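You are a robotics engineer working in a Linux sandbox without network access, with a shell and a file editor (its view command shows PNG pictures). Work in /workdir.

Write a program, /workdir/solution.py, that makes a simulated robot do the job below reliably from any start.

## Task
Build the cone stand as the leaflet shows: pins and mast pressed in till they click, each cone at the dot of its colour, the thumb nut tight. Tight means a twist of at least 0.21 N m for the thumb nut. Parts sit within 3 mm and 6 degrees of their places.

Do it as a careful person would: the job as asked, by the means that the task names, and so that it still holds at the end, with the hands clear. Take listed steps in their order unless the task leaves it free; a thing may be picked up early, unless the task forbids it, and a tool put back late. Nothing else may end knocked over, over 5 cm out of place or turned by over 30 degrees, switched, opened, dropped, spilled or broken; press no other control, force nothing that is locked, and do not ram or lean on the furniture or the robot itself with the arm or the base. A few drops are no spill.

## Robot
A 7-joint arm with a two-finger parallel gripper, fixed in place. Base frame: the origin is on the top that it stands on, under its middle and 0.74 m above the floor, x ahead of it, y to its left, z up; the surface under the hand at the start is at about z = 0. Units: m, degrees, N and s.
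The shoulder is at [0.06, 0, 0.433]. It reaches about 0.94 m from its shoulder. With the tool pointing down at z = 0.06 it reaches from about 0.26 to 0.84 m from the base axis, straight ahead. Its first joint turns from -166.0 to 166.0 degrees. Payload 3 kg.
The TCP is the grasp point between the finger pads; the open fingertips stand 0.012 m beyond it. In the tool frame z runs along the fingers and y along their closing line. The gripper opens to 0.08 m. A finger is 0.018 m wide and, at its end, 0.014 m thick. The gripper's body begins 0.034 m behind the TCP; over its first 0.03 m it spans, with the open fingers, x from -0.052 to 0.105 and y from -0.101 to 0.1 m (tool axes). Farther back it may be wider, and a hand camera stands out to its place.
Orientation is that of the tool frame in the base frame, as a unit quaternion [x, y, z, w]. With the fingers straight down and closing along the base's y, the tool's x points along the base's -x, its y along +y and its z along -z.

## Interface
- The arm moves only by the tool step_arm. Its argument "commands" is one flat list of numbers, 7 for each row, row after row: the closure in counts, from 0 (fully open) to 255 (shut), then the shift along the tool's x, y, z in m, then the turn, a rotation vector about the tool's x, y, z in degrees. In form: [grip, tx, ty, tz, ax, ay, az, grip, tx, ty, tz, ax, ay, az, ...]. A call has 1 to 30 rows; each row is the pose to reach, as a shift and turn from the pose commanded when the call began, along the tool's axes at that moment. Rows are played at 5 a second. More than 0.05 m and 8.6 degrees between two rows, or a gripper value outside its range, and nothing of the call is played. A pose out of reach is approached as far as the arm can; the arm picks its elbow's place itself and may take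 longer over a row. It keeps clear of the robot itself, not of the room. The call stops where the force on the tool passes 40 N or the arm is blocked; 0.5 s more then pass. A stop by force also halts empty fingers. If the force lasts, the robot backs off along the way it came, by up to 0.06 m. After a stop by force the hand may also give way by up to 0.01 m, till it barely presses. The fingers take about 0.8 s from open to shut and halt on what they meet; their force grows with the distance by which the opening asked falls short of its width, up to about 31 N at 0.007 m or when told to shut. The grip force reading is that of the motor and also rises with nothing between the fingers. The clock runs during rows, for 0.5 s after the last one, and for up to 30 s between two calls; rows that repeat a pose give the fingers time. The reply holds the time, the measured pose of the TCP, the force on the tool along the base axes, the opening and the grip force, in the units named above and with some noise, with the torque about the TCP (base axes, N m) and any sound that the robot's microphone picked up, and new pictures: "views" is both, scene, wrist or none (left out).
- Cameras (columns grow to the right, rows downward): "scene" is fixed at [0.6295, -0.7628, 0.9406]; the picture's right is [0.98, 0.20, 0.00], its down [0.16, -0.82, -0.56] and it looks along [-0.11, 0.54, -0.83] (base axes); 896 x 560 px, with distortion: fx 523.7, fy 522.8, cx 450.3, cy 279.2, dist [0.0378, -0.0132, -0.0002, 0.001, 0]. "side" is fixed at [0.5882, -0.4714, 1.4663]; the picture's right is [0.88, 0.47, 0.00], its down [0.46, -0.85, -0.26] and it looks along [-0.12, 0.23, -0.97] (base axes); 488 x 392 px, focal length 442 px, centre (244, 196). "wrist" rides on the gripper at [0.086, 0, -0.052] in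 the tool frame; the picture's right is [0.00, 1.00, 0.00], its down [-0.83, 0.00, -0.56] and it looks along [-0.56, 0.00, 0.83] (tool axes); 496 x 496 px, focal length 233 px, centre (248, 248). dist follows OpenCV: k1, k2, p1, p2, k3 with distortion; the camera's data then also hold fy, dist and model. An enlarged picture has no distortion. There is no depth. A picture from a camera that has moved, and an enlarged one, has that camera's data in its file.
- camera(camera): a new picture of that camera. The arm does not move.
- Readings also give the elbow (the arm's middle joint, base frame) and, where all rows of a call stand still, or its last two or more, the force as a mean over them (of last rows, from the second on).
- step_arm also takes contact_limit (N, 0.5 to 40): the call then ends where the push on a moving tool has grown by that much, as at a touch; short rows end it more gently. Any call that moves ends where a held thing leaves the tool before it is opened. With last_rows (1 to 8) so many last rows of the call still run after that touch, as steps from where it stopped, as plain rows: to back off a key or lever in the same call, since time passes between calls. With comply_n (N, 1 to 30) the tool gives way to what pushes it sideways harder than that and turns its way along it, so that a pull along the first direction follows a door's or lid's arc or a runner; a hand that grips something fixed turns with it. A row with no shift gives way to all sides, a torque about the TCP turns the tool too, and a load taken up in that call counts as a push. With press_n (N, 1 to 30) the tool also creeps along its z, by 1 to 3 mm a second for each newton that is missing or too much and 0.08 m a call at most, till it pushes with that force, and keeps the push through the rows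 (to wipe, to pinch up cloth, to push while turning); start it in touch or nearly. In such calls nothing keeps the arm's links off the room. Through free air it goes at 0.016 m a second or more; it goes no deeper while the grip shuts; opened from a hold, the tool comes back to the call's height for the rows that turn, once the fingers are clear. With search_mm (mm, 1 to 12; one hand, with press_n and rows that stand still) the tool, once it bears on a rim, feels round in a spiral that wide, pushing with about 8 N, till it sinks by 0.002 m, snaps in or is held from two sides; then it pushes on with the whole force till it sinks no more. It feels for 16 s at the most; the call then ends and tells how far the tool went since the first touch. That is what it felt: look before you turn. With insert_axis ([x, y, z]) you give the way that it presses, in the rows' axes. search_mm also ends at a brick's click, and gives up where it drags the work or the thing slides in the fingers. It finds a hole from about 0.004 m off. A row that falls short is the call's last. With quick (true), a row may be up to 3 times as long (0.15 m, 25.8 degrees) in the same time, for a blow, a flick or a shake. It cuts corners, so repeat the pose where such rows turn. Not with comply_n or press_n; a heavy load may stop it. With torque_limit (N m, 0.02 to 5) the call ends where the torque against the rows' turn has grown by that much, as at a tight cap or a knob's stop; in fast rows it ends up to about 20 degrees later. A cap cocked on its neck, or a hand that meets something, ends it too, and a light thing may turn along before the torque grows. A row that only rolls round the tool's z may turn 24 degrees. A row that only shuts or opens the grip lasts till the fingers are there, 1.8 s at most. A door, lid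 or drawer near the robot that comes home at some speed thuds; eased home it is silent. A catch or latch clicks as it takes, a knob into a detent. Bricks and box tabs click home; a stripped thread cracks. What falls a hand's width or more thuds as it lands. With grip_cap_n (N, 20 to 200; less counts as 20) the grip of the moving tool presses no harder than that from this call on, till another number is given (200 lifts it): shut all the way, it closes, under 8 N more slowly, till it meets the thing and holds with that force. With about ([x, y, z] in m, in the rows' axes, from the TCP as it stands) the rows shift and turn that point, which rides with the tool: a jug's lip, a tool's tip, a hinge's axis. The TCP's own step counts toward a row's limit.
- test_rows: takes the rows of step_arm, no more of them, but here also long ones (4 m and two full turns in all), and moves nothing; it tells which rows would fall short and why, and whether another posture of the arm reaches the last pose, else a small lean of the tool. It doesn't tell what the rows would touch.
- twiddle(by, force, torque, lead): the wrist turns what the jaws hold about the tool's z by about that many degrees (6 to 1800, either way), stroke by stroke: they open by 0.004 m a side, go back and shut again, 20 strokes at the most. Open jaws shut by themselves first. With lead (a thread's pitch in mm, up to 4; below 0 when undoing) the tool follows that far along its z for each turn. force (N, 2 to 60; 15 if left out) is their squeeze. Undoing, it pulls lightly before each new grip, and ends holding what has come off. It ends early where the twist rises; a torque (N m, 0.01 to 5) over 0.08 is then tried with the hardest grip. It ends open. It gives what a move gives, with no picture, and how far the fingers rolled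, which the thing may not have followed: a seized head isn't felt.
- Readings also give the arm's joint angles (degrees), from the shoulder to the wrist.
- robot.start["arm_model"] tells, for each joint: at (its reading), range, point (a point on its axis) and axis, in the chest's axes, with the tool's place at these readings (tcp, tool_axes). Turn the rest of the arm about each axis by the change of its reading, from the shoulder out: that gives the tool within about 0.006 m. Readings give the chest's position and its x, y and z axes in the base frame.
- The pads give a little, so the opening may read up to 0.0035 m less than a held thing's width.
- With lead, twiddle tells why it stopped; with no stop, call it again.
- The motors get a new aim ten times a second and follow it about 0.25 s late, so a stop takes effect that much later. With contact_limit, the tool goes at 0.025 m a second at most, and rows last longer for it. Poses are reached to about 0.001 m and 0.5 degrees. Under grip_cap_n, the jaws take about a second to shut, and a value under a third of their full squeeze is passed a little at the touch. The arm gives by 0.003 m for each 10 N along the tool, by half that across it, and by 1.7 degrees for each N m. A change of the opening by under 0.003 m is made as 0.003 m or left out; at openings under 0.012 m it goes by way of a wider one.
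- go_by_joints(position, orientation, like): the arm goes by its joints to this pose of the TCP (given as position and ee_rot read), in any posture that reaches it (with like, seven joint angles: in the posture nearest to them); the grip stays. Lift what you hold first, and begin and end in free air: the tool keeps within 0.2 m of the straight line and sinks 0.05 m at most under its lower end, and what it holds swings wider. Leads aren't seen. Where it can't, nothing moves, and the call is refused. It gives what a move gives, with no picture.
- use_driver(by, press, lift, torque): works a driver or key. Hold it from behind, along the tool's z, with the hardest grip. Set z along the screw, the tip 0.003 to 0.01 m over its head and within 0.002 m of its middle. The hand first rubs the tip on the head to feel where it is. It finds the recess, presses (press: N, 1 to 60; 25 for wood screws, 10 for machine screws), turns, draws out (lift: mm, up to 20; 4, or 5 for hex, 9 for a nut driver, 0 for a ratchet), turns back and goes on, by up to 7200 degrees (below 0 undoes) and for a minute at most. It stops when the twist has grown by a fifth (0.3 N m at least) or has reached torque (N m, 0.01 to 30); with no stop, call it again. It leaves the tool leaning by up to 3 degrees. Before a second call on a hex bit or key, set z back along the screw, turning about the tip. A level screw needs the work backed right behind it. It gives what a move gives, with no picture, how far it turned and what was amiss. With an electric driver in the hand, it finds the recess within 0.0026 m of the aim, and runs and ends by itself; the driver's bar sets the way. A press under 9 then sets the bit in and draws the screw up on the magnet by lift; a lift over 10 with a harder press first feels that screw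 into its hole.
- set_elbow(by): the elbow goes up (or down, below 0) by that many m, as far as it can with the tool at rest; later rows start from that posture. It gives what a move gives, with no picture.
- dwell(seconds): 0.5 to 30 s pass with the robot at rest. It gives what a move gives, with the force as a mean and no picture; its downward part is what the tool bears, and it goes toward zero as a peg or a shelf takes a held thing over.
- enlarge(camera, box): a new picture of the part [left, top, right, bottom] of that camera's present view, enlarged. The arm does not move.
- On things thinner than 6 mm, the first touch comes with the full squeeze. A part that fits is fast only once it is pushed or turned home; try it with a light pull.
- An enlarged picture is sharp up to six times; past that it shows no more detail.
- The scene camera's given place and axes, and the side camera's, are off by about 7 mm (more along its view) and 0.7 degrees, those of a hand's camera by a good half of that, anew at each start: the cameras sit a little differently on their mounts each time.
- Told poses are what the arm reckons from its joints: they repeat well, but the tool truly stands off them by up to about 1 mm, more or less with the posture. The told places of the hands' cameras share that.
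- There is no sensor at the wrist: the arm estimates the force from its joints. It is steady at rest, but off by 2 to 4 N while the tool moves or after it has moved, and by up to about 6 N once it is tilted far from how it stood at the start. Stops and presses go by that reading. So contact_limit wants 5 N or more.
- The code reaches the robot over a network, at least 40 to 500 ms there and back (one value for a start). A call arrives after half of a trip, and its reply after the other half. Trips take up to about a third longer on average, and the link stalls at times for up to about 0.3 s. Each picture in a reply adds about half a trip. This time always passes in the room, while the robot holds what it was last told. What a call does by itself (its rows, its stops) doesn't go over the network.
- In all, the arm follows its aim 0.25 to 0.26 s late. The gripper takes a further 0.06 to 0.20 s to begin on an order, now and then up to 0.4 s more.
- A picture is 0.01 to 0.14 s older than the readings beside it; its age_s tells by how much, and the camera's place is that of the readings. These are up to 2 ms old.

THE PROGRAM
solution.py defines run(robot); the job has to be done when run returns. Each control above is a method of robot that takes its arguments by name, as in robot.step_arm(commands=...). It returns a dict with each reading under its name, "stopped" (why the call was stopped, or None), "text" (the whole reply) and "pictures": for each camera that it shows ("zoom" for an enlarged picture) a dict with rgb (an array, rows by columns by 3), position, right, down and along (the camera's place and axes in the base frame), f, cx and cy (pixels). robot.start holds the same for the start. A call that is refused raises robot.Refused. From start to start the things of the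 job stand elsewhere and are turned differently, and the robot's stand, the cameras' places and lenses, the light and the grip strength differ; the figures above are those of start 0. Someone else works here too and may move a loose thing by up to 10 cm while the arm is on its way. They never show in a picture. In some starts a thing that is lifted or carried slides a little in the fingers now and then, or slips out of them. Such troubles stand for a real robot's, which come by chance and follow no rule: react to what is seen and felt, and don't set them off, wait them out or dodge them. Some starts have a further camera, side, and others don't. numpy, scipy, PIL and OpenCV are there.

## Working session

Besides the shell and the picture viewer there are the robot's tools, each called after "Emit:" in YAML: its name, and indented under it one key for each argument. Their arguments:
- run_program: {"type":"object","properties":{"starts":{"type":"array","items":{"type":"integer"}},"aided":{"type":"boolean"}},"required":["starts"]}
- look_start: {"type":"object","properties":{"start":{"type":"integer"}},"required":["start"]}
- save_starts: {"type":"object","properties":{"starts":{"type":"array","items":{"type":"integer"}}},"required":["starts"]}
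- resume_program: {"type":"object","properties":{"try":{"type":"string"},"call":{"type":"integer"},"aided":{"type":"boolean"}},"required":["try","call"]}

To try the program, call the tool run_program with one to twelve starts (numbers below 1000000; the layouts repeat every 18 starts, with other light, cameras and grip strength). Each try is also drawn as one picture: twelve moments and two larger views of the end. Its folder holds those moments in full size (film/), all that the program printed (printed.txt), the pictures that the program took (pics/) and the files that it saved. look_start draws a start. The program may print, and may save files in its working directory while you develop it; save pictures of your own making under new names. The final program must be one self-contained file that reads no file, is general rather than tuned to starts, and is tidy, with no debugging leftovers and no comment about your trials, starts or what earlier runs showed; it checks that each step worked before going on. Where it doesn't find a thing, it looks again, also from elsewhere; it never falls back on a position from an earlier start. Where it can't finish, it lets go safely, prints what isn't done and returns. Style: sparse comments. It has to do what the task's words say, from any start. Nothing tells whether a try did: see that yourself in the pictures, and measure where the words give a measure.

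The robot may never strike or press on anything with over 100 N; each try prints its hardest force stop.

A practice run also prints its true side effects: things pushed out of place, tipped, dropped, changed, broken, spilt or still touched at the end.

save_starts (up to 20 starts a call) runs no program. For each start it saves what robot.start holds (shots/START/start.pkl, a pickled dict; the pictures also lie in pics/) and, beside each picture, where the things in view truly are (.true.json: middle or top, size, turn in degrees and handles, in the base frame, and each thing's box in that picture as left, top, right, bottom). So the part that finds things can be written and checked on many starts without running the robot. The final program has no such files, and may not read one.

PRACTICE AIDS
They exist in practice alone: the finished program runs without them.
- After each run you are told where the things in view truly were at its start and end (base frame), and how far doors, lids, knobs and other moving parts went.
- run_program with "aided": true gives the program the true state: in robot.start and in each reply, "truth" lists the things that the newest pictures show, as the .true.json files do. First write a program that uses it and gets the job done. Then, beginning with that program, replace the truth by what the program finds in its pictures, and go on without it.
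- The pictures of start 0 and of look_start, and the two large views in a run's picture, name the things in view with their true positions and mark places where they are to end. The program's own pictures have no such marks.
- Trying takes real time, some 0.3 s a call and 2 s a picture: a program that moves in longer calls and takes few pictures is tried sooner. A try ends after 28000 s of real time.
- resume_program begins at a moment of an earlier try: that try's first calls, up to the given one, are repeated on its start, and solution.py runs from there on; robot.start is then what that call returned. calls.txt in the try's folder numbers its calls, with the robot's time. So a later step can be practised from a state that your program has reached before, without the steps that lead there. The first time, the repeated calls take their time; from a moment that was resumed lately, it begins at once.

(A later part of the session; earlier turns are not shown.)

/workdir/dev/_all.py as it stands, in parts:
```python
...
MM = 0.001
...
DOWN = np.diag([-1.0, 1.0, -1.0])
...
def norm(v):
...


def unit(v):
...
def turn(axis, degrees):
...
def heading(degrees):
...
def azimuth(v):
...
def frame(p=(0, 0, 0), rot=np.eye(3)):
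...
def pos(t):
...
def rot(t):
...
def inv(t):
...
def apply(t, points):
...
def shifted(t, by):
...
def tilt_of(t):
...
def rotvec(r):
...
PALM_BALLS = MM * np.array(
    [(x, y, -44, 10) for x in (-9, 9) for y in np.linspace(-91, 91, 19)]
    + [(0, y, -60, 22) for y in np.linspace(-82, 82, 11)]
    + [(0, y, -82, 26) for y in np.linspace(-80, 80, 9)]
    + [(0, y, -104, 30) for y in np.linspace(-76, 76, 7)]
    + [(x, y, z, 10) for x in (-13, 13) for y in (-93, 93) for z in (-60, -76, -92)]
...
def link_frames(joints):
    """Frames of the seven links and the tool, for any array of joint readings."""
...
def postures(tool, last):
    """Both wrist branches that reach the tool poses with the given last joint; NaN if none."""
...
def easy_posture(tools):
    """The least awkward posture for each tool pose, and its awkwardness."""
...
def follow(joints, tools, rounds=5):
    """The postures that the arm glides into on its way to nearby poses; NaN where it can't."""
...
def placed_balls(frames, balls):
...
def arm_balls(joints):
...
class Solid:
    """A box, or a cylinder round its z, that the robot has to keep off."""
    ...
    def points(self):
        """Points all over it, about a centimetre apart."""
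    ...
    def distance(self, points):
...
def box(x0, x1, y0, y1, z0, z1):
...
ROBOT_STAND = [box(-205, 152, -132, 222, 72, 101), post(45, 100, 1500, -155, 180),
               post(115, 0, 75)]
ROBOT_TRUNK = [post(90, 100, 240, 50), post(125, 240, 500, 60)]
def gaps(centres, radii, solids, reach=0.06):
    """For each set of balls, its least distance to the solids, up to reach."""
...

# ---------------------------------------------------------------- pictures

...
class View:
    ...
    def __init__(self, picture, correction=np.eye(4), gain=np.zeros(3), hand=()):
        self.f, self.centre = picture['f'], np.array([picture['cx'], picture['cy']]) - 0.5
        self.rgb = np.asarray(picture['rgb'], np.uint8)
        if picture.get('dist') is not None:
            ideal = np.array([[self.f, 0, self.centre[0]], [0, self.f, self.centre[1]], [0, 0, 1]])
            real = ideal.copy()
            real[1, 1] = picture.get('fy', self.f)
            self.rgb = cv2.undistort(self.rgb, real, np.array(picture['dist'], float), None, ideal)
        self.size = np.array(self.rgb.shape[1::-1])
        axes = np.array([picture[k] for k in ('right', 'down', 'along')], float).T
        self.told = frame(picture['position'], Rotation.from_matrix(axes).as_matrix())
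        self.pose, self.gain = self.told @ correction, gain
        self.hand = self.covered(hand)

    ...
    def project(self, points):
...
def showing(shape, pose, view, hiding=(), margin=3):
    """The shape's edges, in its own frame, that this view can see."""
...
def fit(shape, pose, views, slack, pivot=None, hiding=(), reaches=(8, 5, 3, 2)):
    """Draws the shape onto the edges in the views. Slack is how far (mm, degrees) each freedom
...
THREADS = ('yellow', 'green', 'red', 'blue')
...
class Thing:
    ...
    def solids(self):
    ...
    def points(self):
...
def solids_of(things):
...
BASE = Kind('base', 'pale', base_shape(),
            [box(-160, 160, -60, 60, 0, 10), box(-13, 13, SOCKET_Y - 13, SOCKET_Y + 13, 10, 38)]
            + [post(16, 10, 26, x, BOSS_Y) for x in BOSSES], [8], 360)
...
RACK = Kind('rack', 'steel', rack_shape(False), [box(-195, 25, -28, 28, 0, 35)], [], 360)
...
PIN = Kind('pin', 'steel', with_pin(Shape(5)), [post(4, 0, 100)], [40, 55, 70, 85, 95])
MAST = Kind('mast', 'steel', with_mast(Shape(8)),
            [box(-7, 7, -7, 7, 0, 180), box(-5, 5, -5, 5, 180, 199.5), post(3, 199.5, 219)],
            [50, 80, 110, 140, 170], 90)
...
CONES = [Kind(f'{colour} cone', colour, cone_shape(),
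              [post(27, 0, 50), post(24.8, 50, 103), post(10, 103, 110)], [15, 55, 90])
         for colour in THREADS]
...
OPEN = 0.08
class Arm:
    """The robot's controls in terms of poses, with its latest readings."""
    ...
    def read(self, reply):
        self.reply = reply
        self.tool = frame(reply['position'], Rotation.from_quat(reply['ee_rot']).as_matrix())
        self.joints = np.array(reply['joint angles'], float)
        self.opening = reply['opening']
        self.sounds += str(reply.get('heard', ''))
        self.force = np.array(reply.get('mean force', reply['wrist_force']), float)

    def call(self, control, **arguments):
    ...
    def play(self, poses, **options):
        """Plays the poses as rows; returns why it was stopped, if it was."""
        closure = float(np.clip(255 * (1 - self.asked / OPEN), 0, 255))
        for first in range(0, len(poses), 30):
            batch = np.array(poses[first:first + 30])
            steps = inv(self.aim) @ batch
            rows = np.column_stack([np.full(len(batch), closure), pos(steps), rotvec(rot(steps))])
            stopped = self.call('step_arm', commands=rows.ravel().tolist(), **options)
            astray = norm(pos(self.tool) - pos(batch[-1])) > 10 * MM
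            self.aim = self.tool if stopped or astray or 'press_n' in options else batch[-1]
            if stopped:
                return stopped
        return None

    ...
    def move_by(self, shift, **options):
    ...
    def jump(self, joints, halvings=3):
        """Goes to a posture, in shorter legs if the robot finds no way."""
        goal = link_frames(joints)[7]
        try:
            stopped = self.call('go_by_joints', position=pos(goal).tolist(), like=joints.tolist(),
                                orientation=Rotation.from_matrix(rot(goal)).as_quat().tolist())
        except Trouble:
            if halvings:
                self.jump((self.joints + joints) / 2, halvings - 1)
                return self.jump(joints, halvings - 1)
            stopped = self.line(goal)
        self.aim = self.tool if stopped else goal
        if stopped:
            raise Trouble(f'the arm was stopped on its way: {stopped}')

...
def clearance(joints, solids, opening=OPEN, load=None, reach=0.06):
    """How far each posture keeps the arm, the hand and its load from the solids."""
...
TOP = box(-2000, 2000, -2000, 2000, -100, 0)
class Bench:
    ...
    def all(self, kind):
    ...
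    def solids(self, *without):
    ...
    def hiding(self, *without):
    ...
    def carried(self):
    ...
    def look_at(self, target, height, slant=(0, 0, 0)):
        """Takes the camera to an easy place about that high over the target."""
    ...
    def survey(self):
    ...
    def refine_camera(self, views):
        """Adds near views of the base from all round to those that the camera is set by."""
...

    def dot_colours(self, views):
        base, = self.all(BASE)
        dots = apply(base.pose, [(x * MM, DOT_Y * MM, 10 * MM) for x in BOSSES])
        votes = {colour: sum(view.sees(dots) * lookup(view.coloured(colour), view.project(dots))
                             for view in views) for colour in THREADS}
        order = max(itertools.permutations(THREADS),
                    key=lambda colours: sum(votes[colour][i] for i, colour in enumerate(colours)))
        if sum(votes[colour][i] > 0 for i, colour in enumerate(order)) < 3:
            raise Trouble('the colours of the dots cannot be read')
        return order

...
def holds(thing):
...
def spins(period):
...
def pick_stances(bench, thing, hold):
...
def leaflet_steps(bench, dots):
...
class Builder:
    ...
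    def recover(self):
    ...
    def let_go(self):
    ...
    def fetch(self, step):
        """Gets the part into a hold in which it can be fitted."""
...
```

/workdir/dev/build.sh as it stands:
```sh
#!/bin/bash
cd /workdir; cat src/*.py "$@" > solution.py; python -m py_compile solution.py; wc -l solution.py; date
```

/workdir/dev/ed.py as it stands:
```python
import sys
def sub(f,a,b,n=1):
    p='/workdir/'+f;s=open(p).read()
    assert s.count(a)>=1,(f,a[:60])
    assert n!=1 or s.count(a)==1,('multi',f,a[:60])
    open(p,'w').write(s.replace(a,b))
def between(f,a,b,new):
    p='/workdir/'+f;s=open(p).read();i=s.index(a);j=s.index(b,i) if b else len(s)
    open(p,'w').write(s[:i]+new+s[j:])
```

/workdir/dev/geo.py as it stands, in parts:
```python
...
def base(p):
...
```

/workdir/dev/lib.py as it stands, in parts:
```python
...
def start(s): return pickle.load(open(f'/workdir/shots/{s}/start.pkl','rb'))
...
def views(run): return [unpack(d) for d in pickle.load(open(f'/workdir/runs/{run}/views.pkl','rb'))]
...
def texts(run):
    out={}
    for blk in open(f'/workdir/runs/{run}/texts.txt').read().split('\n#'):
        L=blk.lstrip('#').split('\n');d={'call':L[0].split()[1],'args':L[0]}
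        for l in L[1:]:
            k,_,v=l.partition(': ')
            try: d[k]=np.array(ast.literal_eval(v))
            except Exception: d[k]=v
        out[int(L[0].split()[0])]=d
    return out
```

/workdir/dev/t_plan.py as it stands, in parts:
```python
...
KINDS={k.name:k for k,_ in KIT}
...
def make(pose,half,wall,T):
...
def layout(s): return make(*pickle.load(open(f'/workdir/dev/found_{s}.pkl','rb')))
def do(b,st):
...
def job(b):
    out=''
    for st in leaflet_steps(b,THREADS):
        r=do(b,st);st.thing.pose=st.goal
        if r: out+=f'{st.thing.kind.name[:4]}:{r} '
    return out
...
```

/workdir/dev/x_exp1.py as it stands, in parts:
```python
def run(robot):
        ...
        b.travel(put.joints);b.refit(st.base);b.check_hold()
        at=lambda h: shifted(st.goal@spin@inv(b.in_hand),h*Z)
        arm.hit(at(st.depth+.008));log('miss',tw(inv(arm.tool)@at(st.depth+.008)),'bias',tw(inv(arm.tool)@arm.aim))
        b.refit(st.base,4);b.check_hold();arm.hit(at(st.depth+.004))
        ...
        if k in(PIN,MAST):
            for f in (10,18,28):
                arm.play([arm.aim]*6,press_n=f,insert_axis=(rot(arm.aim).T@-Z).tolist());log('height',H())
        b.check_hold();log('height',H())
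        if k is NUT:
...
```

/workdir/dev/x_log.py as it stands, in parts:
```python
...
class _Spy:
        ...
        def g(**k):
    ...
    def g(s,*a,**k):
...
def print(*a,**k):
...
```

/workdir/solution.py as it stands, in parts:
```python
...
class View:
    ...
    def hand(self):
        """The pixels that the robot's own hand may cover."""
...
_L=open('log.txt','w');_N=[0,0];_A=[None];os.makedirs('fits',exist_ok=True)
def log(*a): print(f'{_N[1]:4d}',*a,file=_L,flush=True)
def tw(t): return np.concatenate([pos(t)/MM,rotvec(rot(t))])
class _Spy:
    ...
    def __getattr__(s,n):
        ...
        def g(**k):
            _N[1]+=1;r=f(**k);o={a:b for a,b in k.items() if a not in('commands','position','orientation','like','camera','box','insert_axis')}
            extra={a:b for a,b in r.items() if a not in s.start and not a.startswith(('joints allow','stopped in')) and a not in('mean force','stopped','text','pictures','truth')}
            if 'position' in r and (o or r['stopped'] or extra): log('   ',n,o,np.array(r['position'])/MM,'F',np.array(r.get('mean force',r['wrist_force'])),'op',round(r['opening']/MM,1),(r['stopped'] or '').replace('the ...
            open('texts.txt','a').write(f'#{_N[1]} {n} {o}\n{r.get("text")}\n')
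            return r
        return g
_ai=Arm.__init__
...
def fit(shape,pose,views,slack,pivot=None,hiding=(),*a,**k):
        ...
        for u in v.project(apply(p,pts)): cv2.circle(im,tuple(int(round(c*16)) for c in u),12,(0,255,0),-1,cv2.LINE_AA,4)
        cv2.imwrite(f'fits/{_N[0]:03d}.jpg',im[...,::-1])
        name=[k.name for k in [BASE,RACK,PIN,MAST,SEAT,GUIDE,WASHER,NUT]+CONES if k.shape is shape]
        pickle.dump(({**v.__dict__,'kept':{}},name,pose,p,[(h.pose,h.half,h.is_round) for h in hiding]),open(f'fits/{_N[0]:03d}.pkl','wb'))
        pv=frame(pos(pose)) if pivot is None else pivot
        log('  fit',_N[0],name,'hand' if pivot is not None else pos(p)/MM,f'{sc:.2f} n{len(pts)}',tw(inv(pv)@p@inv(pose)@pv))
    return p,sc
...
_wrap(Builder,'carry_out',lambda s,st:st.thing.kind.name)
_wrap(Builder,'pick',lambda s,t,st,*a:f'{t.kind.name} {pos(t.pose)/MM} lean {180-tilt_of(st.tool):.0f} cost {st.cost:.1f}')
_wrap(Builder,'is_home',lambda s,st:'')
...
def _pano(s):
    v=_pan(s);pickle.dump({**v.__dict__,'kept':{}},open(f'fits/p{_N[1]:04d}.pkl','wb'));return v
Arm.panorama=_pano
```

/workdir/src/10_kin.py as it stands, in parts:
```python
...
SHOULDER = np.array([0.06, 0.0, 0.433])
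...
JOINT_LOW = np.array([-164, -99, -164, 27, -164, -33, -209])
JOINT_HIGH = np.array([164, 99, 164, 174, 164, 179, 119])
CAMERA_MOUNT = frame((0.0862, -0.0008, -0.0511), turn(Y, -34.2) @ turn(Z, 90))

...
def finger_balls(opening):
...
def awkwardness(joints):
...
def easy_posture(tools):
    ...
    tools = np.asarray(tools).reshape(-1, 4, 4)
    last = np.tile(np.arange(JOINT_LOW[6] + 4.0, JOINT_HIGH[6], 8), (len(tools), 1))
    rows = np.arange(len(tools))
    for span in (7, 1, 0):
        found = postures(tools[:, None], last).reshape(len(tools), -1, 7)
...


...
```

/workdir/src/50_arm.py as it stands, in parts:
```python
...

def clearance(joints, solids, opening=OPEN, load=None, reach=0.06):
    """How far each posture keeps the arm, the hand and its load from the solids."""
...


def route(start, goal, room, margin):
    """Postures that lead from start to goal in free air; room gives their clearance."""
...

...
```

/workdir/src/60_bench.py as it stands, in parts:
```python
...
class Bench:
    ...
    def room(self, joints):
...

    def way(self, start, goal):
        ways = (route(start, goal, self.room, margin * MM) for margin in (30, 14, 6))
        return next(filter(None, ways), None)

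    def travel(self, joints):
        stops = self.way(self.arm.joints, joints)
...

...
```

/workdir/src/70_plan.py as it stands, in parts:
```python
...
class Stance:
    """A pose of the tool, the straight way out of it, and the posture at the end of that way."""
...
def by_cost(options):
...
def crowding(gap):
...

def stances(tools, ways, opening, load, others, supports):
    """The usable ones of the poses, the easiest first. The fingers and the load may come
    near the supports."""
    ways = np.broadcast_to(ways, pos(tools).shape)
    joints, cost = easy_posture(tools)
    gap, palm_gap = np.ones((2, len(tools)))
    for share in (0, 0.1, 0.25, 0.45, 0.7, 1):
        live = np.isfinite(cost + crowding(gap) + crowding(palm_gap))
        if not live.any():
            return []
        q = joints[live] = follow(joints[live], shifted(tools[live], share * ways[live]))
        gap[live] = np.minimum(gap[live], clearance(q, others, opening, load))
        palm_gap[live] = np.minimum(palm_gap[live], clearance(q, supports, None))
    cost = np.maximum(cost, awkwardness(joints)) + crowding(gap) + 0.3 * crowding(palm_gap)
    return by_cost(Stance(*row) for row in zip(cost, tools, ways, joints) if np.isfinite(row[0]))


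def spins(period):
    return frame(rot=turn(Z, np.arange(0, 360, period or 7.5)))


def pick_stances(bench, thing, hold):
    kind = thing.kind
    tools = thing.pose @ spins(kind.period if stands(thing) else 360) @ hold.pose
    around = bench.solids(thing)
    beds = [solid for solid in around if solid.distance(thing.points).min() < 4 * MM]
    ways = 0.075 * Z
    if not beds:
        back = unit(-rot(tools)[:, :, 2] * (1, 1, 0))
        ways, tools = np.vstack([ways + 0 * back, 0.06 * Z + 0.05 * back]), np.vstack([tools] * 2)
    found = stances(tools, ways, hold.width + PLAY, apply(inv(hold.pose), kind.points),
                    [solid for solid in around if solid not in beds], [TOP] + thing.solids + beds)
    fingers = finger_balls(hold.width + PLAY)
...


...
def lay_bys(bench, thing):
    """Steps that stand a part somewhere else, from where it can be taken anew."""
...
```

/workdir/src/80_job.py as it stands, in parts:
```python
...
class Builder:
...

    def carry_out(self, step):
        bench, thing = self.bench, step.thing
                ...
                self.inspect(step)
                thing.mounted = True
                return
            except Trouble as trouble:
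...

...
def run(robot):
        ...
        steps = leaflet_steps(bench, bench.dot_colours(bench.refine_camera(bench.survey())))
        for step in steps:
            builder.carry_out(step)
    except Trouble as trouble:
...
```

```bash
cd /workdir && cat > /tmp/a.py <<'EOF'
__name__='x';exec(open('/workdir/dev/t_plan.py').read())
np.set_printoptions(precision=3)
b=layout(12);st=leaflet_steps(b,THREADS)[0];th=st.thing;b.look_at(th.points.mean(0)*(1,1,0),.4)
def why(b,q,th):
    c,r=arm_balls(q[None]);hc,hr=placed_balls(link_frames(q[None])[7],PALM_BALLS);o=[]
    for n,S in [(t.kind.name,t.solids) for t in b.things if t is not th]+[('stand',ROBOT_STAND),('trunk',ROBOT_TRUNK),('wall',b.fixed)]:
        o+=[(round(float(gaps(c,r+8*MM,S)[0]),3),'arm',n)]*(n!='trunk')+[(round(float(gaps(hc,hr,S)[0]),3),'hand',n)]
    return sorted(o)[:3]
for h in holds(th):
    l=rotvec(DOWN.T@rot(h.pose))[1].round()
    if abs(l) in(0,32,52):
        T=th.pose@spins(0)@h.pose;q,c=easy_posture(T);g=clearance(q,b.solids(th,b.all(RACK)[0]),.024);i=g.argmax();j=c.argmin()
        print(l,np.isfinite(c).sum(),(g>.0025).sum(),q[i].round(),why(b,q[i],th),q[j].round())
b=layout(5);S=leaflet_steps(b,THREADS)
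th=S[14].thing
for k in (0,8,12,13,14):
    for st in S[:k]: st.thing.pose=st.goal
    print(k,[(round(float(h.cost+p.cost),1)) for h in holds(th) for p in pick_stances(b,th,h)[:1]])
print(why(b,np.array([-31,95,10,31,-5,31,-195.]),th))
EOF
python /tmp/a.py
```

```text
0.0 48 17 [  -2.   27.   16.  160. -131.   10. -115.] [(0.016, 'hand', 'stand'), (0.017, 'arm', 'mast'), (0.023, 'hand', 'pin')] [ 74.  27. -16. 160. 130.  10. -22.]
0.0 48 18 [  -1.   25.   15.  161. -128.    8. -124.] [(0.025, 'arm', 'mast'), (0.026, 'hand', 'stand'), (0.027, 'hand', 'trunk')] [  -1.   25.   15.  161. -128.    8. -140.]
-32.0 44 5 [  44.   21.   -0.  164.  -73.   30. -171.] [(0.007, 'hand', 'stand'), (0.017, 'hand', 'wall'), (0.023, 'arm', 'wall')] [  34.   21.    1.  162.    1.   28. -179.]
32.0 44 15 [  59.   22.  -11.  166. -110.   30.   15.] [(0.008, 'hand', 'stand'), (0.011, 'hand', 'trunk'), (0.028, 'arm', 'wall')] [ 35.  21.   0. 162.   2.  28.   0.]
-32.0 44 5 [  40.   19.    3.  165.  -72.   32. -173.] [(0.017, 'hand', 'stand'), (0.017, 'hand', 'wall'), (0.027, 'arm', 'wall')] [  34.   19.    1.  163.    1.   30. -179.]
32.0 44 13 [  95.   41.   -9.  157.  112.  -17. -154.] [(0.017, 'hand', 'stand'), (0.021, 'hand', 'trunk'), (0.029, 'arm', 'wall')] [ 36.  19.  -0. 163.   2.  30.  -0.]
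-52.0 48 0 [  67.   28.   -5.  159.  -66.   47. -172.] [(-0.006, 'hand', 'stand'), (0.01, 'arm', 'stand'), (0.012, 'arm', 'wall')] [  34.   30.    1.  148.    1.   53. -179.]
52.0 48 0 [ 65.  28.  -5. 158. -59.  47.   5.] [(-0.006, 'hand', 'stand'), (0.005, 'arm', 'wall'), (0.015, 'arm', 'stand')] [ 35.  30.   0. 148.   1.  53.   0.]
-52.0 48 1 [  65.   26.   -4.  159.  -58.   48. -176.] [(0.004, 'hand', 'stand'), (0.01, 'hand', 'wall'), (0.015, 'arm', 'wall')] [  34.   28.    1.  149.    1.   55. -179.]
52.0 48 3 [ 68.  26.  -4. 162. -73.  48.   8.] [(0.004, 'hand', 'stand'), (0.015, 'arm', 'stand'), (0.025, 'arm', 'wall')] [ 35.  28.   0. 149.   1.  55.   0.]
0 []
8 []
12 []
13 []
14 []
[(-0.014, 'arm', 'thread guide'), (-0.012, 'arm', 'blue cone'), (0.019, 'arm', 'pin')]
```

```bash
cd /workdir && cat >> dev/t_plan.py <<'EOF'
def why(b,q,th):
    c,r=arm_balls(q[None]);hc,hr=placed_balls(link_frames(q[None])[7],PALM_BALLS);o=[]
    for n,S in [(t.kind.name,t.solids) for t in b.things if t is not th]+[('stand',ROBOT_STAND),('trunk',ROBOT_TRUNK),('wall',b.fixed),('top',[TOP])]:
        d=np.min([s.distance(c[0]) for s in S],0)-r-8*MM
        o+=[(round(float(d.min()/MM)),f'arm{d.argmin()}',n)]*(n!='trunk')+[(round(float(gaps(hc,hr,S)[0]/MM)),'hand',n)]
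    return sorted(o)[:3]
EOF
cat > /tmp/a.py <<'EOF'
__name__='x';exec(open('/workdir/dev/t_plan.py').read())
np.set_printoptions(precision=3)
b=layout(5);S=leaflet_steps(b,THREADS)
th=S[14].thing;print(pos(th.pose),[(t.kind.name[:5],pos(t.pose)[:2]) for t in b.things[:5]],pos(S[11].goal))
for k in (0,11,14):
  for st in S[:k]: st.thing.pose=st.goal
  for l in (20,24,32,38,44,50):
    h=frame(MM*(1.2+abs(heading(l))@(12,9,0))*Z,DOWN@turn(Y,l))
    T=th.pose@frame(rot=turn(Z,np.arange(0,360,3)))@h
    q=postures(T[:,None],np.tile(np.arange(-205,118,2.),(len(T),1))).reshape(-1,7);q=q[~np.isnan(q[:,0])]
    if len(q): g=clearance(q,b.solids(th),.038);i=g.argmax();print(k,l,len(q),q[i].round(),why(b,q[i],th))
print([ (j['range']) for j in start(5)['arm_model']['joints']] if 'joints' in start(5)['arm_model'] else start(5)['arm_model'])
EOF
python /tmp/a.py
```

```text
[ 0.804 -0.372  0.   ] [('base', array([ 0.543, -0.156])), ('yello', array([ 0.64 , -0.504])), ('green', array([ 0.709, -0.409])), ('red c', array([ 0.728, -0.563])), ('blue ', array([ 0.737, -0.296]))] [ 0.62  -0.245  0.03 ]
0 24 89 [ -31.   94.   12.   33.  -10.   30. -189.] [(-18, 'arm23', 'blue cone'), (-14, 'hand', 'green cone'), (-8, 'hand', 'blue cone')]
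0 32 361 [ -29.   89.    3.   46.   -8.   13. -175.] [(-29, 'hand', 'green cone'), (-27, 'arm21', 'blue cone'), (-14, 'hand', 'blue cone')]
0 38 504 [ -44.   95.   31.   45.  -36.   10. -189.] [(-35, 'hand', 'blue cone'), (-33, 'arm23', 'blue cone'), (-33, 'hand', 'green cone')]
0 44 631 [ -42.   95.   28.   48.  -21.    1. -201.] [(-41, 'hand', 'blue cone'), (-40, 'hand', 'green cone'), (-39, 'arm23', 'blue cone')]
0 50 676 [ -27.   95.   -4.   45.  -10.  -10. -167.] [(-44, 'hand', 'green cone'), (-42, 'arm21', 'blue cone'), (-35, 'hand', 'blue cone')]
11 24 89 [ -33.   94.   16.   33.  -22.   30. -177.] [(-14, 'arm23', 'blue cone'), (-3, 'hand', 'blue cone'), (14, 'arm14', 'pin')]
11 32 361 [ -16.   91.  -19.   43.   38.   17. -197.] [(-27, 'arm21', 'blue cone'), (-14, 'hand', 'blue cone'), (-11, 'arm15', 'pin')]
11 38 504 [ -22.   90.   -5.   47.   28.    6. -203.] [(-34, 'arm23', 'blue cone'), (-31, 'arm15', 'pin'), (-25, 'hand', 'blue cone')]
11 44 631 [-38.  99.  27.  29.  23.  33.  97.] [(-31, 'hand', 'blue cone'), (-14, 'arm24', 'blue cone'), (17, 'hand', 'top')]
11 50 676 [-38.  97.  24.  31.  39.  32.  85.] [(-26, 'hand', 'blue cone'), (-9, 'arm24', 'blue cone'), (9, 'hand', 'top')]
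14 24 89 [ -16.   98.  -33.   29.   46.   35. -195.] [(-10, 'arm15', 'blue cone'), (-9, 'arm15', 'thread guide'), (8, 'arm9', 'mast')]
14 32 361 [-20.  98. -28.  29.  68.  38. 115.] [(-2, 'arm14', 'thread guide'), (-2, 'arm15', 'blue cone'), (28, 'arm15', 'pin')]
14 38 504 [-35.  97.  20.  30.  22.  33. 107.] [(2, 'arm14', 'thread guide'), (7, 'arm15', 'blue cone'), (25, 'hand', 'top')]
14 44 631 [-38.  99.  27.  29.  23.  33.  97.] [(8, 'arm14', 'thread guide'), (10, 'arm15', 'blue cone'), (17, 'hand', 'top')]
14 50 676 [-43.  99.  37.  34.  22.  30.  89.] [(8, 'arm15', 'blue cone'), (9, 'hand', 'top'), (12, 'arm14', 'thread guide')]
{'at': [26.0, -0.96, 0.97, 133.06, 0.14, 47.83, 26.86], 'range': [[-164.0, 164.0], [-99.0, 99.0], [-164.0, 164.0], [6.0, 174.0], [-164.0, 164.0], [-33.0, 179.0], [-209.0, 119.0]], 'point': [[0.06, 0.0, 0.0], [0.06, 0.0, 0.0], [0.0552, -0.0023, 0.316], [0.1287, 0.0351, 0.3174], [0.432, 0.1893, 0.1212], [0.432, 0.1893, 0.1212], [0.5106, 0.2293, 0.0143]], 'axis': [[0.0, 0.0, 1.0], [-0.4383, 0.8988, 0.0], [-0.0151, -0.0074, 0.9999], [-0.4535, 0.8913, -0.0003], [0.6614, 0.3363, -0.6704], [-0.4521, 0.892, 0.0015], [0.0005, 0.0019, -1.0]], 'slides': [False, False, False, False, False, False, False], 'tcp': [0.5106, 0.2295, -0.0857], 'tool_axes': [[-1.0, -0.0004, -0.0005], [-0.0004, 1.0, 0.0019], [0.0005, 0.0019, -1.0]]}
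```

```bash
cd /workdir && cat > dev/t_follow.py <<'EOF'
exec(open('/workdir/dev/lib.py').read())
R=[]
for run in sys.argv[1:]:
    T=texts(run);q0=None
    for n,d in T.items():
        if 'joint angles' not in d: continue
        q=d['joint angles']
        if d['call']!='step_arm': q0=q;worst=None if d['call']=='go_by_joints' else 0;R.append((0,));continue
        if q0 is None or worst==0: continue
        p=follow(q0[None],link_frames(q)[7][None],8)[0]
        e=np.nan_to_num(norm(arm_balls(p)[0]-arm_balls(q)[0]),nan=9)
        if e.max()>R[-1][0]: R[-1]=(e.max(),e[12:].max(),run[-2:],n,q0.round(),(q-p).round())
R=sorted([r for r in R if r[0]],key=lambda r:-r[0]);print(len(R),np.percentile([r[0] for r in R],[50,75,90]))
for r in R[:12]: print('%.3f %.3f'%r[:2],*r[2:])
EOF
python dev/t_follow.py 012_start32 012_start33 012_start26 012_start29
```

```text
184 [0.0002 0.0019 0.0041]
0.022 0.022 32 84 [ 84.   5.   4. 167.  -4.   8.  91.] [  0.  -0.   3.   0.  13.  -0. -10.]
0.019 0.019 32 113 [ 77.   6.   5. 166.  -2.   8.  83.] [ 0. -0.  2.  0. 11. -0. -9.]
0.014 0.014 26 239 [  -9.   24.   11.  163.  -36.   11. -152.] [-0. -0.  1.  1.  8. -0. -7.]
0.012 0.007 33 444 [  40.   13.    1.  128.    1.   40. -141.] [-7.  0.  7. -0. -4.  0.  3.]
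0.011 0.005 29 179 [ 63.   5.   5. 160. -38.  35. -22.] [ 5. -0. -4.  0.  3. -1. -2.]
0.009 0.005 29 86 [ 79.   1.   7. 167. -35.  24. -25.] [ 4. -0. -4.  0.  2. -1. -2.]
0.008 0.004 33 477 [  38.   14.    3.  126.    1.   44. -142.] [-5.  0.  5. -0. -2.  0.  2.]
0.007 0.005 33 587 [ 46.   9.  -4. 134.   1.  30.  -1.] [-4. -0.  4.  0. -3. -0.  2.]
0.007 0.003 32 467 [  24.   39.    3.   88.    2.   84. -175.] [-2.  0.  3.  0. -2. -0.  1.]
0.006 0.002 33 244 [ 22.  21.   9. 140. 101.  42.  22.] [ 2. -0. -2.  0.  0.  1.  0.]
0.006 0.004 32 393 [  6.  70.   4.  58.   8.  21. -21.] [ 1. -0. -2. -0.  3.  0. -2.]
0.005 0.005 33 205 [  19.   25.   17.  160.  -14.   12. -151.] [ 0. -0.  1.  0.  3. -0. -2.]
```

```bash
cd /workdir && python - <<'EOF'
import sys;sys.path.insert(0,'dev')
from ed import *
between('src/50_arm.py','def route(',None,'''class Router:
    """Finds postures that lead from start to goal in free air; room gives their clearance."""

    def __init__(self, start, goal, room, margin):
        self.ends, self.room, self.margin = np.array([start, goal]), room, margin
        self.end_tools, end_room = link_frames(self.ends)[7], room(self.ends)
        self.end_margins = np.minimum(0.6 * end_room, end_room - 2 * MM)

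    def is_free(self, a, b):
        path = np.linspace(a, b, int(abs(b - a).max() / 1.5) + 4)
        tools = link_frames(path)[7]
        places = pos(tools)
        off_line = norm(places - np.linspace(places[0], places[-1], len(path))).max()
        if off_line > 0.15 or places[:, 2].min() < places[[0, -1], 2].min() - 0.03:
            return False
        apart = np.maximum(norm(places[:, None] - pos(self.end_tools)) - 0.08, 0)
        turned = abs(rot(tools)[:, None] - rot(self.end_tools)).max((2, 3))
        needed = np.minimum((self.end_margins + 0.1 * apart + 0.015 * turned).min(1), self.margin)
        return all(np.all(self.room(path[::every]) >= needed[::every]) for every in (7, 1))

    def rises(self, end):
        q, tool = self.ends[end], self.end_tools[end]
        out = azimuth(pos(tool) - SHOULDER)
        shifts = [up * Z + aside for up in (0.04, 0.09, 0.16, 0.24, 0.34)
                  for aside in (0, *0.1 * heading(out + np.arange(0, 360, 90)))]
        raised = follow(np.tile(q, (len(shifts), 1)), shifted(tool, np.array(shifts)), 8)
        raised = raised[self.room(raised) > self.margin]
        ways = [[q]] + [[q, other] for other in raised if self.is_free(q, other)]
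        ready = np.array([out, -10, 0, 125, 0, 65, q[6]])
        return ways + [way + [ready] for way in ways if self.is_free(way[-1], ready)][:1]

    def plain(self):
        """Straight there, or over the top."""
        if self.is_free(*self.ends):
            return [self.ends[1]]
        pairs = itertools.product(self.rises(0), self.rises(1))
        for up, down in sorted(pairs, key=lambda pair: effort(pair[0] + pair[1][::-1])):
            legs = np.linspace(up[-1], down[-1], int(abs(up[-1] - down[-1])[:4].max() / 60) + 2)
            if all(self.is_free(a, b) for a, b in zip(legs, legs[1:])):
                return up[1:] + list(legs[1:-1]) + down[::-1]
        return None

    def winding(self):
        """Grows a tree of postures from each end till the two meet."""
        low = np.maximum(self.ends.min(0) - 35, JOINT_LOW + 3)
        high = np.minimum(self.ends.max(0) + 35, JOINT_HIGH - 3)
        trees = [self.rises(0), self.rises(1)]
        for i, aim in enumerate(np.random.default_rng(0).uniform(low, high, (200, 7))):
            tips = [None, None]
            for end in (i % 2, 1 - i % 2):
                tip = min(trees[end], key=lambda way: effort([way[-1], aim]))
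                for q in np.linspace(tip[-1], aim, int(abs(aim - tip[-1]).max() / 15) + 2)[1:]:
                    if not self.is_free(tip[-1], q):
                        break
                    tip = tip + [q]
                    trees[end].append(tip)
                tips[end], aim = tip, tip[-1]
            if np.allclose(tips[0][-1], tips[1][-1]):
                return self.shortened(tips[0] + tips[1][-2::-1])
        return None

    def shortened(self, way):
        if len(way) < 2:
            return []
        far = next((i for i in range(len(way) - 1, 1, -1) if self.is_free(way[0], way[i])), 1)
        return [way[far]] + self.shortened(way[far:])


def effort(stops):
    return np.sum(norm(np.diff(stops, axis=0) * (1, 1, 0.5, 1, 0.4, 0.4, 0.2)) + 10)


''')
between('src/60_bench.py','    def way(','    def travel','''    def way(self, start, goal):
        wide, narrow = (Router(start, goal, self.room, margin * MM) for margin in (30, 14))
        return wide.plain() or narrow.plain() or narrow.winding()

''')
sub('src/10_kin.py','''    last = np.tile(np.arange(JOINT_LOW[6] + 4.0, JOINT_HIGH[6], 8), (len(tools), 1))
    rows = np.arange(len(tools))
''','''    last, rows = LAST_JOINTS, np.arange(len(tools))
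''')
sub('src/10_kin.py','CAMERA_MOUNT =','LAST_JOINTS = np.arange(JOINT_LOW[6] + 4.0, JOINT_HIGH[6], 8)\nCAMERA_MOUNT =')
between('src/70_plan.py','def stances(','def spins','''def stances(tools, ways, opening, load, others, supports):
    """The usable ones of the poses, the easiest first. The fingers and the load may come
    near the supports."""
    ways = np.broadcast_to(ways, pos(tools).shape)

    def usable(joints, tools, ways):
        cost, (gap, palm_gap) = awkwardness(joints), np.ones((2, len(tools)))
        for share in (0, 0.1, 0.25, 0.45, 0.7, 1):
            live = np.isfinite(cost + crowding(gap) + crowding(palm_gap))
            if not live.any():
                return []
            q = joints[live] = follow(joints[live], shifted(tools[live], share * ways[live]))
            gap[live] = np.minimum(gap[live], clearance(q, others, opening, load))
            palm_gap[live] = np.minimum(palm_gap[live], clearance(q, supports, None))
        cost = np.maximum(cost, awkwardness(joints)) + crowding(gap) + 0.3 * crowding(palm_gap)
        return [Stance(*row) for row in zip(cost, tools, ways, joints) if np.isfinite(row[0])]

    free = np.isfinite(crowding(hand_clearance(tools, others, opening, load))
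                       + crowding(hand_clearance(tools, supports, None)))
    if not free.any():
        return []
    tools, ways = tools[free], ways[free]
    found = usable(easy_posture(tools)[0], tools, ways)
    if all(stance.cost > 8 for stance in found):
        joints = postures(tools[:, None], LAST_JOINTS)
        which = np.nonzero(awkwardness(joints) < 14)
        which = tuple(index[::len(index) // 600 + 1] for index in which)
        found += usable(joints[which], tools[which[0]], ways[which[0]])
    return by_cost(found)


''')
between('src/50_arm.py','def clearance(','class Router','''def hand_clearance(tools, solids, opening, load=None):
    balls = [PALM_BALLS] + ([] if opening is None else [finger_balls(opening)])
    if load is not None:
        balls.append(np.column_stack([load, np.zeros(len(load))]))
    return gaps(*placed_balls(tools, np.vstack(balls)), solids + ROBOT_STAND + ROBOT_TRUNK)


def clearance(joints, solids, opening, load=None):
    """How far each posture keeps the arm, the hand and its load from the solids."""
    valid, joints = ~np.isnan(joints).any(1), np.nan_to_num(joints)
    centres, radii = arm_balls(joints)
    least = np.minimum(hand_clearance(link_frames(joints)[7], solids, opening, load),
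                       gaps(centres, radii + 8 * MM, solids + ROBOT_STAND))
    return np.where(valid, least, -1.0)


''')
between('src/70_plan.py','    ways = 0.075 * Z\n','    found = stances(','''    back = unit(-rot(tools)[:, :, 2] * (1, 1, 0))
    ways = np.vstack([0.075 * Z + 0 * back, 0.055 * Z + (0 if beds else 0.05) * back])
    tools = np.vstack([tools, tools])
''')
EOF
timeout 570 python dev/t_plan.py 5 12 0 3
```

```text
 5 wash:NONE![ 0.8  -0.37  0.  ] 39s
12 seat:32:10+4  46s
 0 44s
 3 53s
```

```bash
cd /workdir && python - <<'EOF'
import sys;sys.path.insert(0,'dev')
from ed import *
open('src/70_plan.py','a').write('''def is_reachable(bench, thing):
    return any(pick_stances(bench, thing, hold) for hold in holds(thing))


def barred(bench, steps):
    """The parts that would be out of reach by the time of their step."""
    poses, found = [step.thing.pose for step in steps], []
    for step in steps:
        if not is_reachable(bench, step.thing):
            found.append(step.thing)
        step.thing.pose = step.goal
    for step, pose in zip(steps, poses):
        step.thing.pose = pose
    return found


''')
sub('src/80_job.py','                thing.mounted = True\n','                thing.mounted = step.base.kind is BASE\n')
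sub('src/80_job.py','''    def carry_out(self, step):''','''    def bring_within_reach(self, thing):
        """Moves a part to a free spot, and before it the cones that stand in the way."""
        bench = self.bench
        cones = [cone for cone in bench.things if cone.kind in CONES and cone is not thing]
        for cone in sorted(cones, key=lambda cone: norm(pos(cone.pose) - 0.9 * pos(thing.pose))):
            if not is_reachable(bench, thing) and is_reachable(bench, cone):
                self.carry_out(lay_bys(bench, cone)[0])
        if thing.kind not in (PIN, MAST) and is_reachable(bench, thing):
            self.carry_out(lay_bys(bench, thing)[0])

    def carry_out(self, step):''')
sub('src/80_job.py','''        for step in steps:
            builder.carry_out(step)''','''        for thing in barred(bench, steps):
            builder.bring_within_reach(thing)
        for step in steps:
            builder.carry_out(step)''')
sub('dev/t_plan.py','''    out=''
    for st in leaflet_steps''','''    out='';B=Builder.__new__(Builder);B.bench=b;L=[];B.carry_out=lambda st:L.append('early '+st.thing.kind.name[:4]+do(b,st))
    for t in barred(b,leaflet_steps(b,THREADS)): B.bring_within_reach(t)
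    out=' '.join(L)+' '
    for st in leaflet_steps''')
EOF
cat > dev/t_rand.py <<'EOF'
_n=__name__;__name__='x';exec(open('/workdir/dev/t_plan.py').read());__name__=_n
ALL=[pickle.load(open(f'/workdir/dev/found_{s}.pkl','rb')) for s in range(18)]
def rnd(seed):
    rng=np.random.default_rng(seed);pose,half,wall,T=ALL[seed%18];out=[(n,p) for n,p in T if n=='leaflet']
    for n,_ in sorted(T,key=lambda t:-KINDS[t[0]].radius):
        if n=='leaflet': continue
        rs=[norm(pos(p)) for A in ALL for m,p in A[3] if m==n or ('cone' in m and 'cone' in n)]
        for i in range(3000):
            A=ALL[rng.integers(18)];c=[p for m,p in A[3] if m==n];p=wall[0]@inv(A[2][0])@c[rng.integers(len(c))];p=shifted(p,rng.normal(0,.02,3)*(1,1,0));t=Thing(KINDS[n],p)
            if min(rs)<=norm(pos(p))<=max(rs) and min(s.distance(t.points).min() for s in solids_of(Thing(KINDS[m],q) for m,q in out)+[Solid(*wall),box(-205,152,-132,222,0,101)])>.015: break
        out.append((n,p))
    return make(pose,half,wall,out)
def one2(s):
    t0=time.time();return f'{s:2d} '+job(rnd(s))+f'{time.time()-t0:.0f}s'
if __name__=='__main__':
    from multiprocessing import Pool
    with Pool(2) as p:
        for o in p.imap(one2,range(int(sys.argv[1]),int(sys.argv[2]))): print(o,flush=True)
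EOF
python dev/t_plan.py 5; timeout 500 python dev/t_rand.py 0 18
```

```text
 5 early blue early gree early wash 53s
 0  46s
 1  45s
 2  43s
 3  52s
 4  46s
 5  42s
 6  44s
 7  47s
 8  39s
 9  42s
10  42s
11  45s
12  pin:NOWAY! 74s
13  50s
14  46s
15  48s
16  43s
17  44s
```

```bash
cd /workdir && cat > dev/x_log.py <<'EOF'

import pickle,os,time,traceback,resource
np.set_printoptions(precision=2,suppress=True,linewidth=200)
_L=open('log.txt','w');_N=[0,0];_A=[None];os.makedirs('fits',exist_ok=True);_T0=time.time()
def log(*a): print(f'{_N[1]:4d}',*a,file=_L,flush=True)
log('CWD',os.getcwd())
def tw(t): return np.concatenate([pos(t)/MM,rotvec(rot(t))])
class _Spy:
    def __init__(s,r): s.r=r;s.start=r.start;s.Refused=r.Refused
    def __getattr__(s,n):
        f=getattr(s.r,n)
        def g(**k):
            try: r=f(**k)
            except s.Refused as e: log('REFUSED',n,e,np.round(k.get('like',0)),_A[0].joints);raise
            _N[1]+=1;o={a:b for a,b in k.items() if a not in('commands','position','orientation','like','camera','box','insert_axis')}
            extra={a:b for a,b in r.items() if a not in s.start and not a.startswith(('joints allow','stopped in')) and a not in('mean force','stopped','text','pictures','truth')}
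            if 'position' in r and (o or r['stopped'] or extra or norm(r['wrist_force'])>8): log('   ',n,o,np.array(r['position'])/MM,'F',np.array(r.get('mean force',r['wrist_force'])),'op',round(r['opening']/MM,1),(r['stopped'] or '').replace('the force on the tool changed by as much as was asked','TOUCH').split('; the commanded')[0],extra or '')
            open('texts.txt','a').write(f'#{_N[1]} {n} {o}\n{r.get("text","")[:900]}\n')
            return r
        return g
_ai=Arm.__init__
def _init(s,r): _ai(s,_Spy(r));_A[0]=s
Arm.__init__=_init
def _pack(v): return {**v.__dict__,'rgb':cv2.imencode('.png',v.rgb)[1],'hand':cv2.imencode('.png',v.hand.astype(np.uint8))[1],'tool':_A[0].tool,'opening':_A[0].opening}
def _keep(what,kind,v,guess,p,sc,hiding,pv):
    _N[0]+=1;im=v.rgb.copy();pts,_=showing(kind.shape,p,v,hiding)
    for u in v.project(apply(p,pts)): cv2.circle(im,tuple(int(round(c*16)) for c in u),12,(0,255,0),-1,cv2.LINE_AA,4)
    cv2.imwrite(f'fits/{_N[0]:03d}.jpg',im[...,::-1])
    pickle.dump((_pack(v),[kind.name],guess,p,[(h.pose,h.half,h.is_round) for h in hiding]),open(f'fits/{_N[0]:03d}.pkl','wb'))
    log('  fit',_N[0],what,kind.name,f'{sc:.2f} n{len(pts)}',tw(inv(pv)@p@inv(guess)@pv).round(1))
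_settle=settle
def settle(kind,pose,views,hiding,*a,**k):
    p,sc=_settle(kind,pose,views,hiding,*a,**k)
    if views[0].size[0]<600: _keep('refit',kind,views[-1],pose,p,sc,hiding,frame(pos(pose)))
    return p,sc
_bf=between_fingers
def between_fingers(kind,pose,tool,view,hiding):
    p,sc=_bf(kind,pose,tool,view,hiding);_keep('hand',kind,view,pose,p,sc,hiding,tool)
    if norm(pos(p)-pos(pose))>.0025: log('SLID',kind.name,tw(inv(tool)@p@inv(pose)@tool).round(1))
    return p,sc
_loc=Builder.locate
def _locate(s,st,v):
    r=_loc(s,st,v);t=st.thing;h=s.bench.hiding(t)
    _keep(f'home{int(r)}',t.kind,v,st.goal,t.pose,fit(t.kind.shape,t.pose,[v],[0]*6,None,h,(2,))[1],h,frame(pos(st.goal)));return r
Builder.locate=_locate
def _wrap(c,n,f):
    o=getattr(c,n)
    def g(s,*a,**k):
        log(n.upper(),f(s,*a));return o(s,*a,**k)
    setattr(c,n,g)
def _clock(s): return f"sim {s.arm.reply['clock']:.0f} real {time.time()-_T0:.0f} cpu {time.process_time():.0f} rss {resource.getrusage(resource.RUSAGE_SELF).ru_maxrss//1024}"
def _state(b,tag): pickle.dump(dict(things=[(t.kind.name,t.pose,t.mounted,t.lost) for t in b.things],patch=(b.patch.pose,b.patch.half),wall=(b.fixed[0].pose,b.fixed[0].half),corr=b.arm.correction,gain=b.arm.gain,joints=b.arm.joints,tag=tag),open(f'fits/s{_N[1]:04d}.pkl','wb'));return ''
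_wrap(Builder,'carry_out',lambda s,st:f'{st.thing.kind.name} {_clock(s)}'+_state(s.bench,s.bench.things.index(st.thing)))
_wrap(Builder,'finish',_clock)
_wrap(Builder,'lay_by',lambda s:'')
_wrap(Builder,'take',lambda s,t,h,st:f'{t.kind.name} {pos(t.pose)/MM} lean {180-tilt_of(st.tool):.0f} cost {st.cost:.1f}')
_wrap(Bench,'seek',lambda s,t,*a:f'{t.kind.name} {pos(t.pose)/MM}'+_state(s,s.things.index(t)))
_wrap(Bench,'dot_colours',lambda s,*a:tw(s.arm.correction))
_pr=print
def print(*a,**k):
    if 'file' in k: return _pr(*a,**k)
    log('PRINT',*a);_pr(_N[1],str(a[0])[:90])
_pan=Arm.panorama
def _pano(s):
    v=_pan(s);pickle.dump(_pack(v),open(f'fits/p{_N[1]:04d}.pkl','wb'));return v
Arm.panorama=_pano
EOF
cat > dev/x_drop.py <<'EOF'

_run=run
def run(robot):
    B=Builder(robot);arm,bench=B.arm,B.bench
    steps=leaflet_steps(bench,bench.dot_colours(bench.refine_camera(bench.survey())))
    rng=np.random.default_rng(int(abs(pos(arm.tool)[0])*1e5))
    for i in (0,4,8,1,5,9,12,13,14,15,2,6,10):
        st=steps[i];th=st.thing
        try:
            B.fetch(st)
            d=unit((pos(st.goal)-pos(arm.aim))*(1,1,0));far=rng.uniform(0,.12)
            for f in (far,0):
                tools=shifted(arm.aim,np.linspace(0,f+.04,8)[:,None]*d)
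                if bench.room(follow(np.tile(arm.joints,(8,1)),tools,8)).min()>.005: break
            else: d=Z*.3
            arm.move_by(f*d);bench.carried();bench.held=None;th.lost=True;arm.asked=OPEN
            arm.move_by(.04*d,step=rng.uniform(.006,.014));arm.call('dwell',seconds=2)
            last=th.points.mean(0)*(1,1,0);V=[];TR=[]
            for yaw in (0,120,240):
                bench.look_at(last,.38,.16*heading(yaw));V.append(_pack(_pan(arm)));TR+=robot.camera(camera='wrist').get('truth',{'things':[]}) if 0 else [robot.camera(camera='wrist').get('truth')]
            pickle.dump(dict(views=V,truth=TR,name=th.kind.name,last=th.pose,things=[(t.kind.name,t.pose) for t in bench.things if not t.lost]),open(f'drop{i:02d}.pkl','wb'))
            log('DROPPED',th.kind.name,_clock(B))
        except Trouble as e:
            print(th.kind.name+str(e));B.recover()
            if bench.held: B.let_go();th.lost=True
EOF
dev/build.sh dev/x_log.py dev/x_drop.py
```

```text
1894 solution.py
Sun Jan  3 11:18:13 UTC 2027
```

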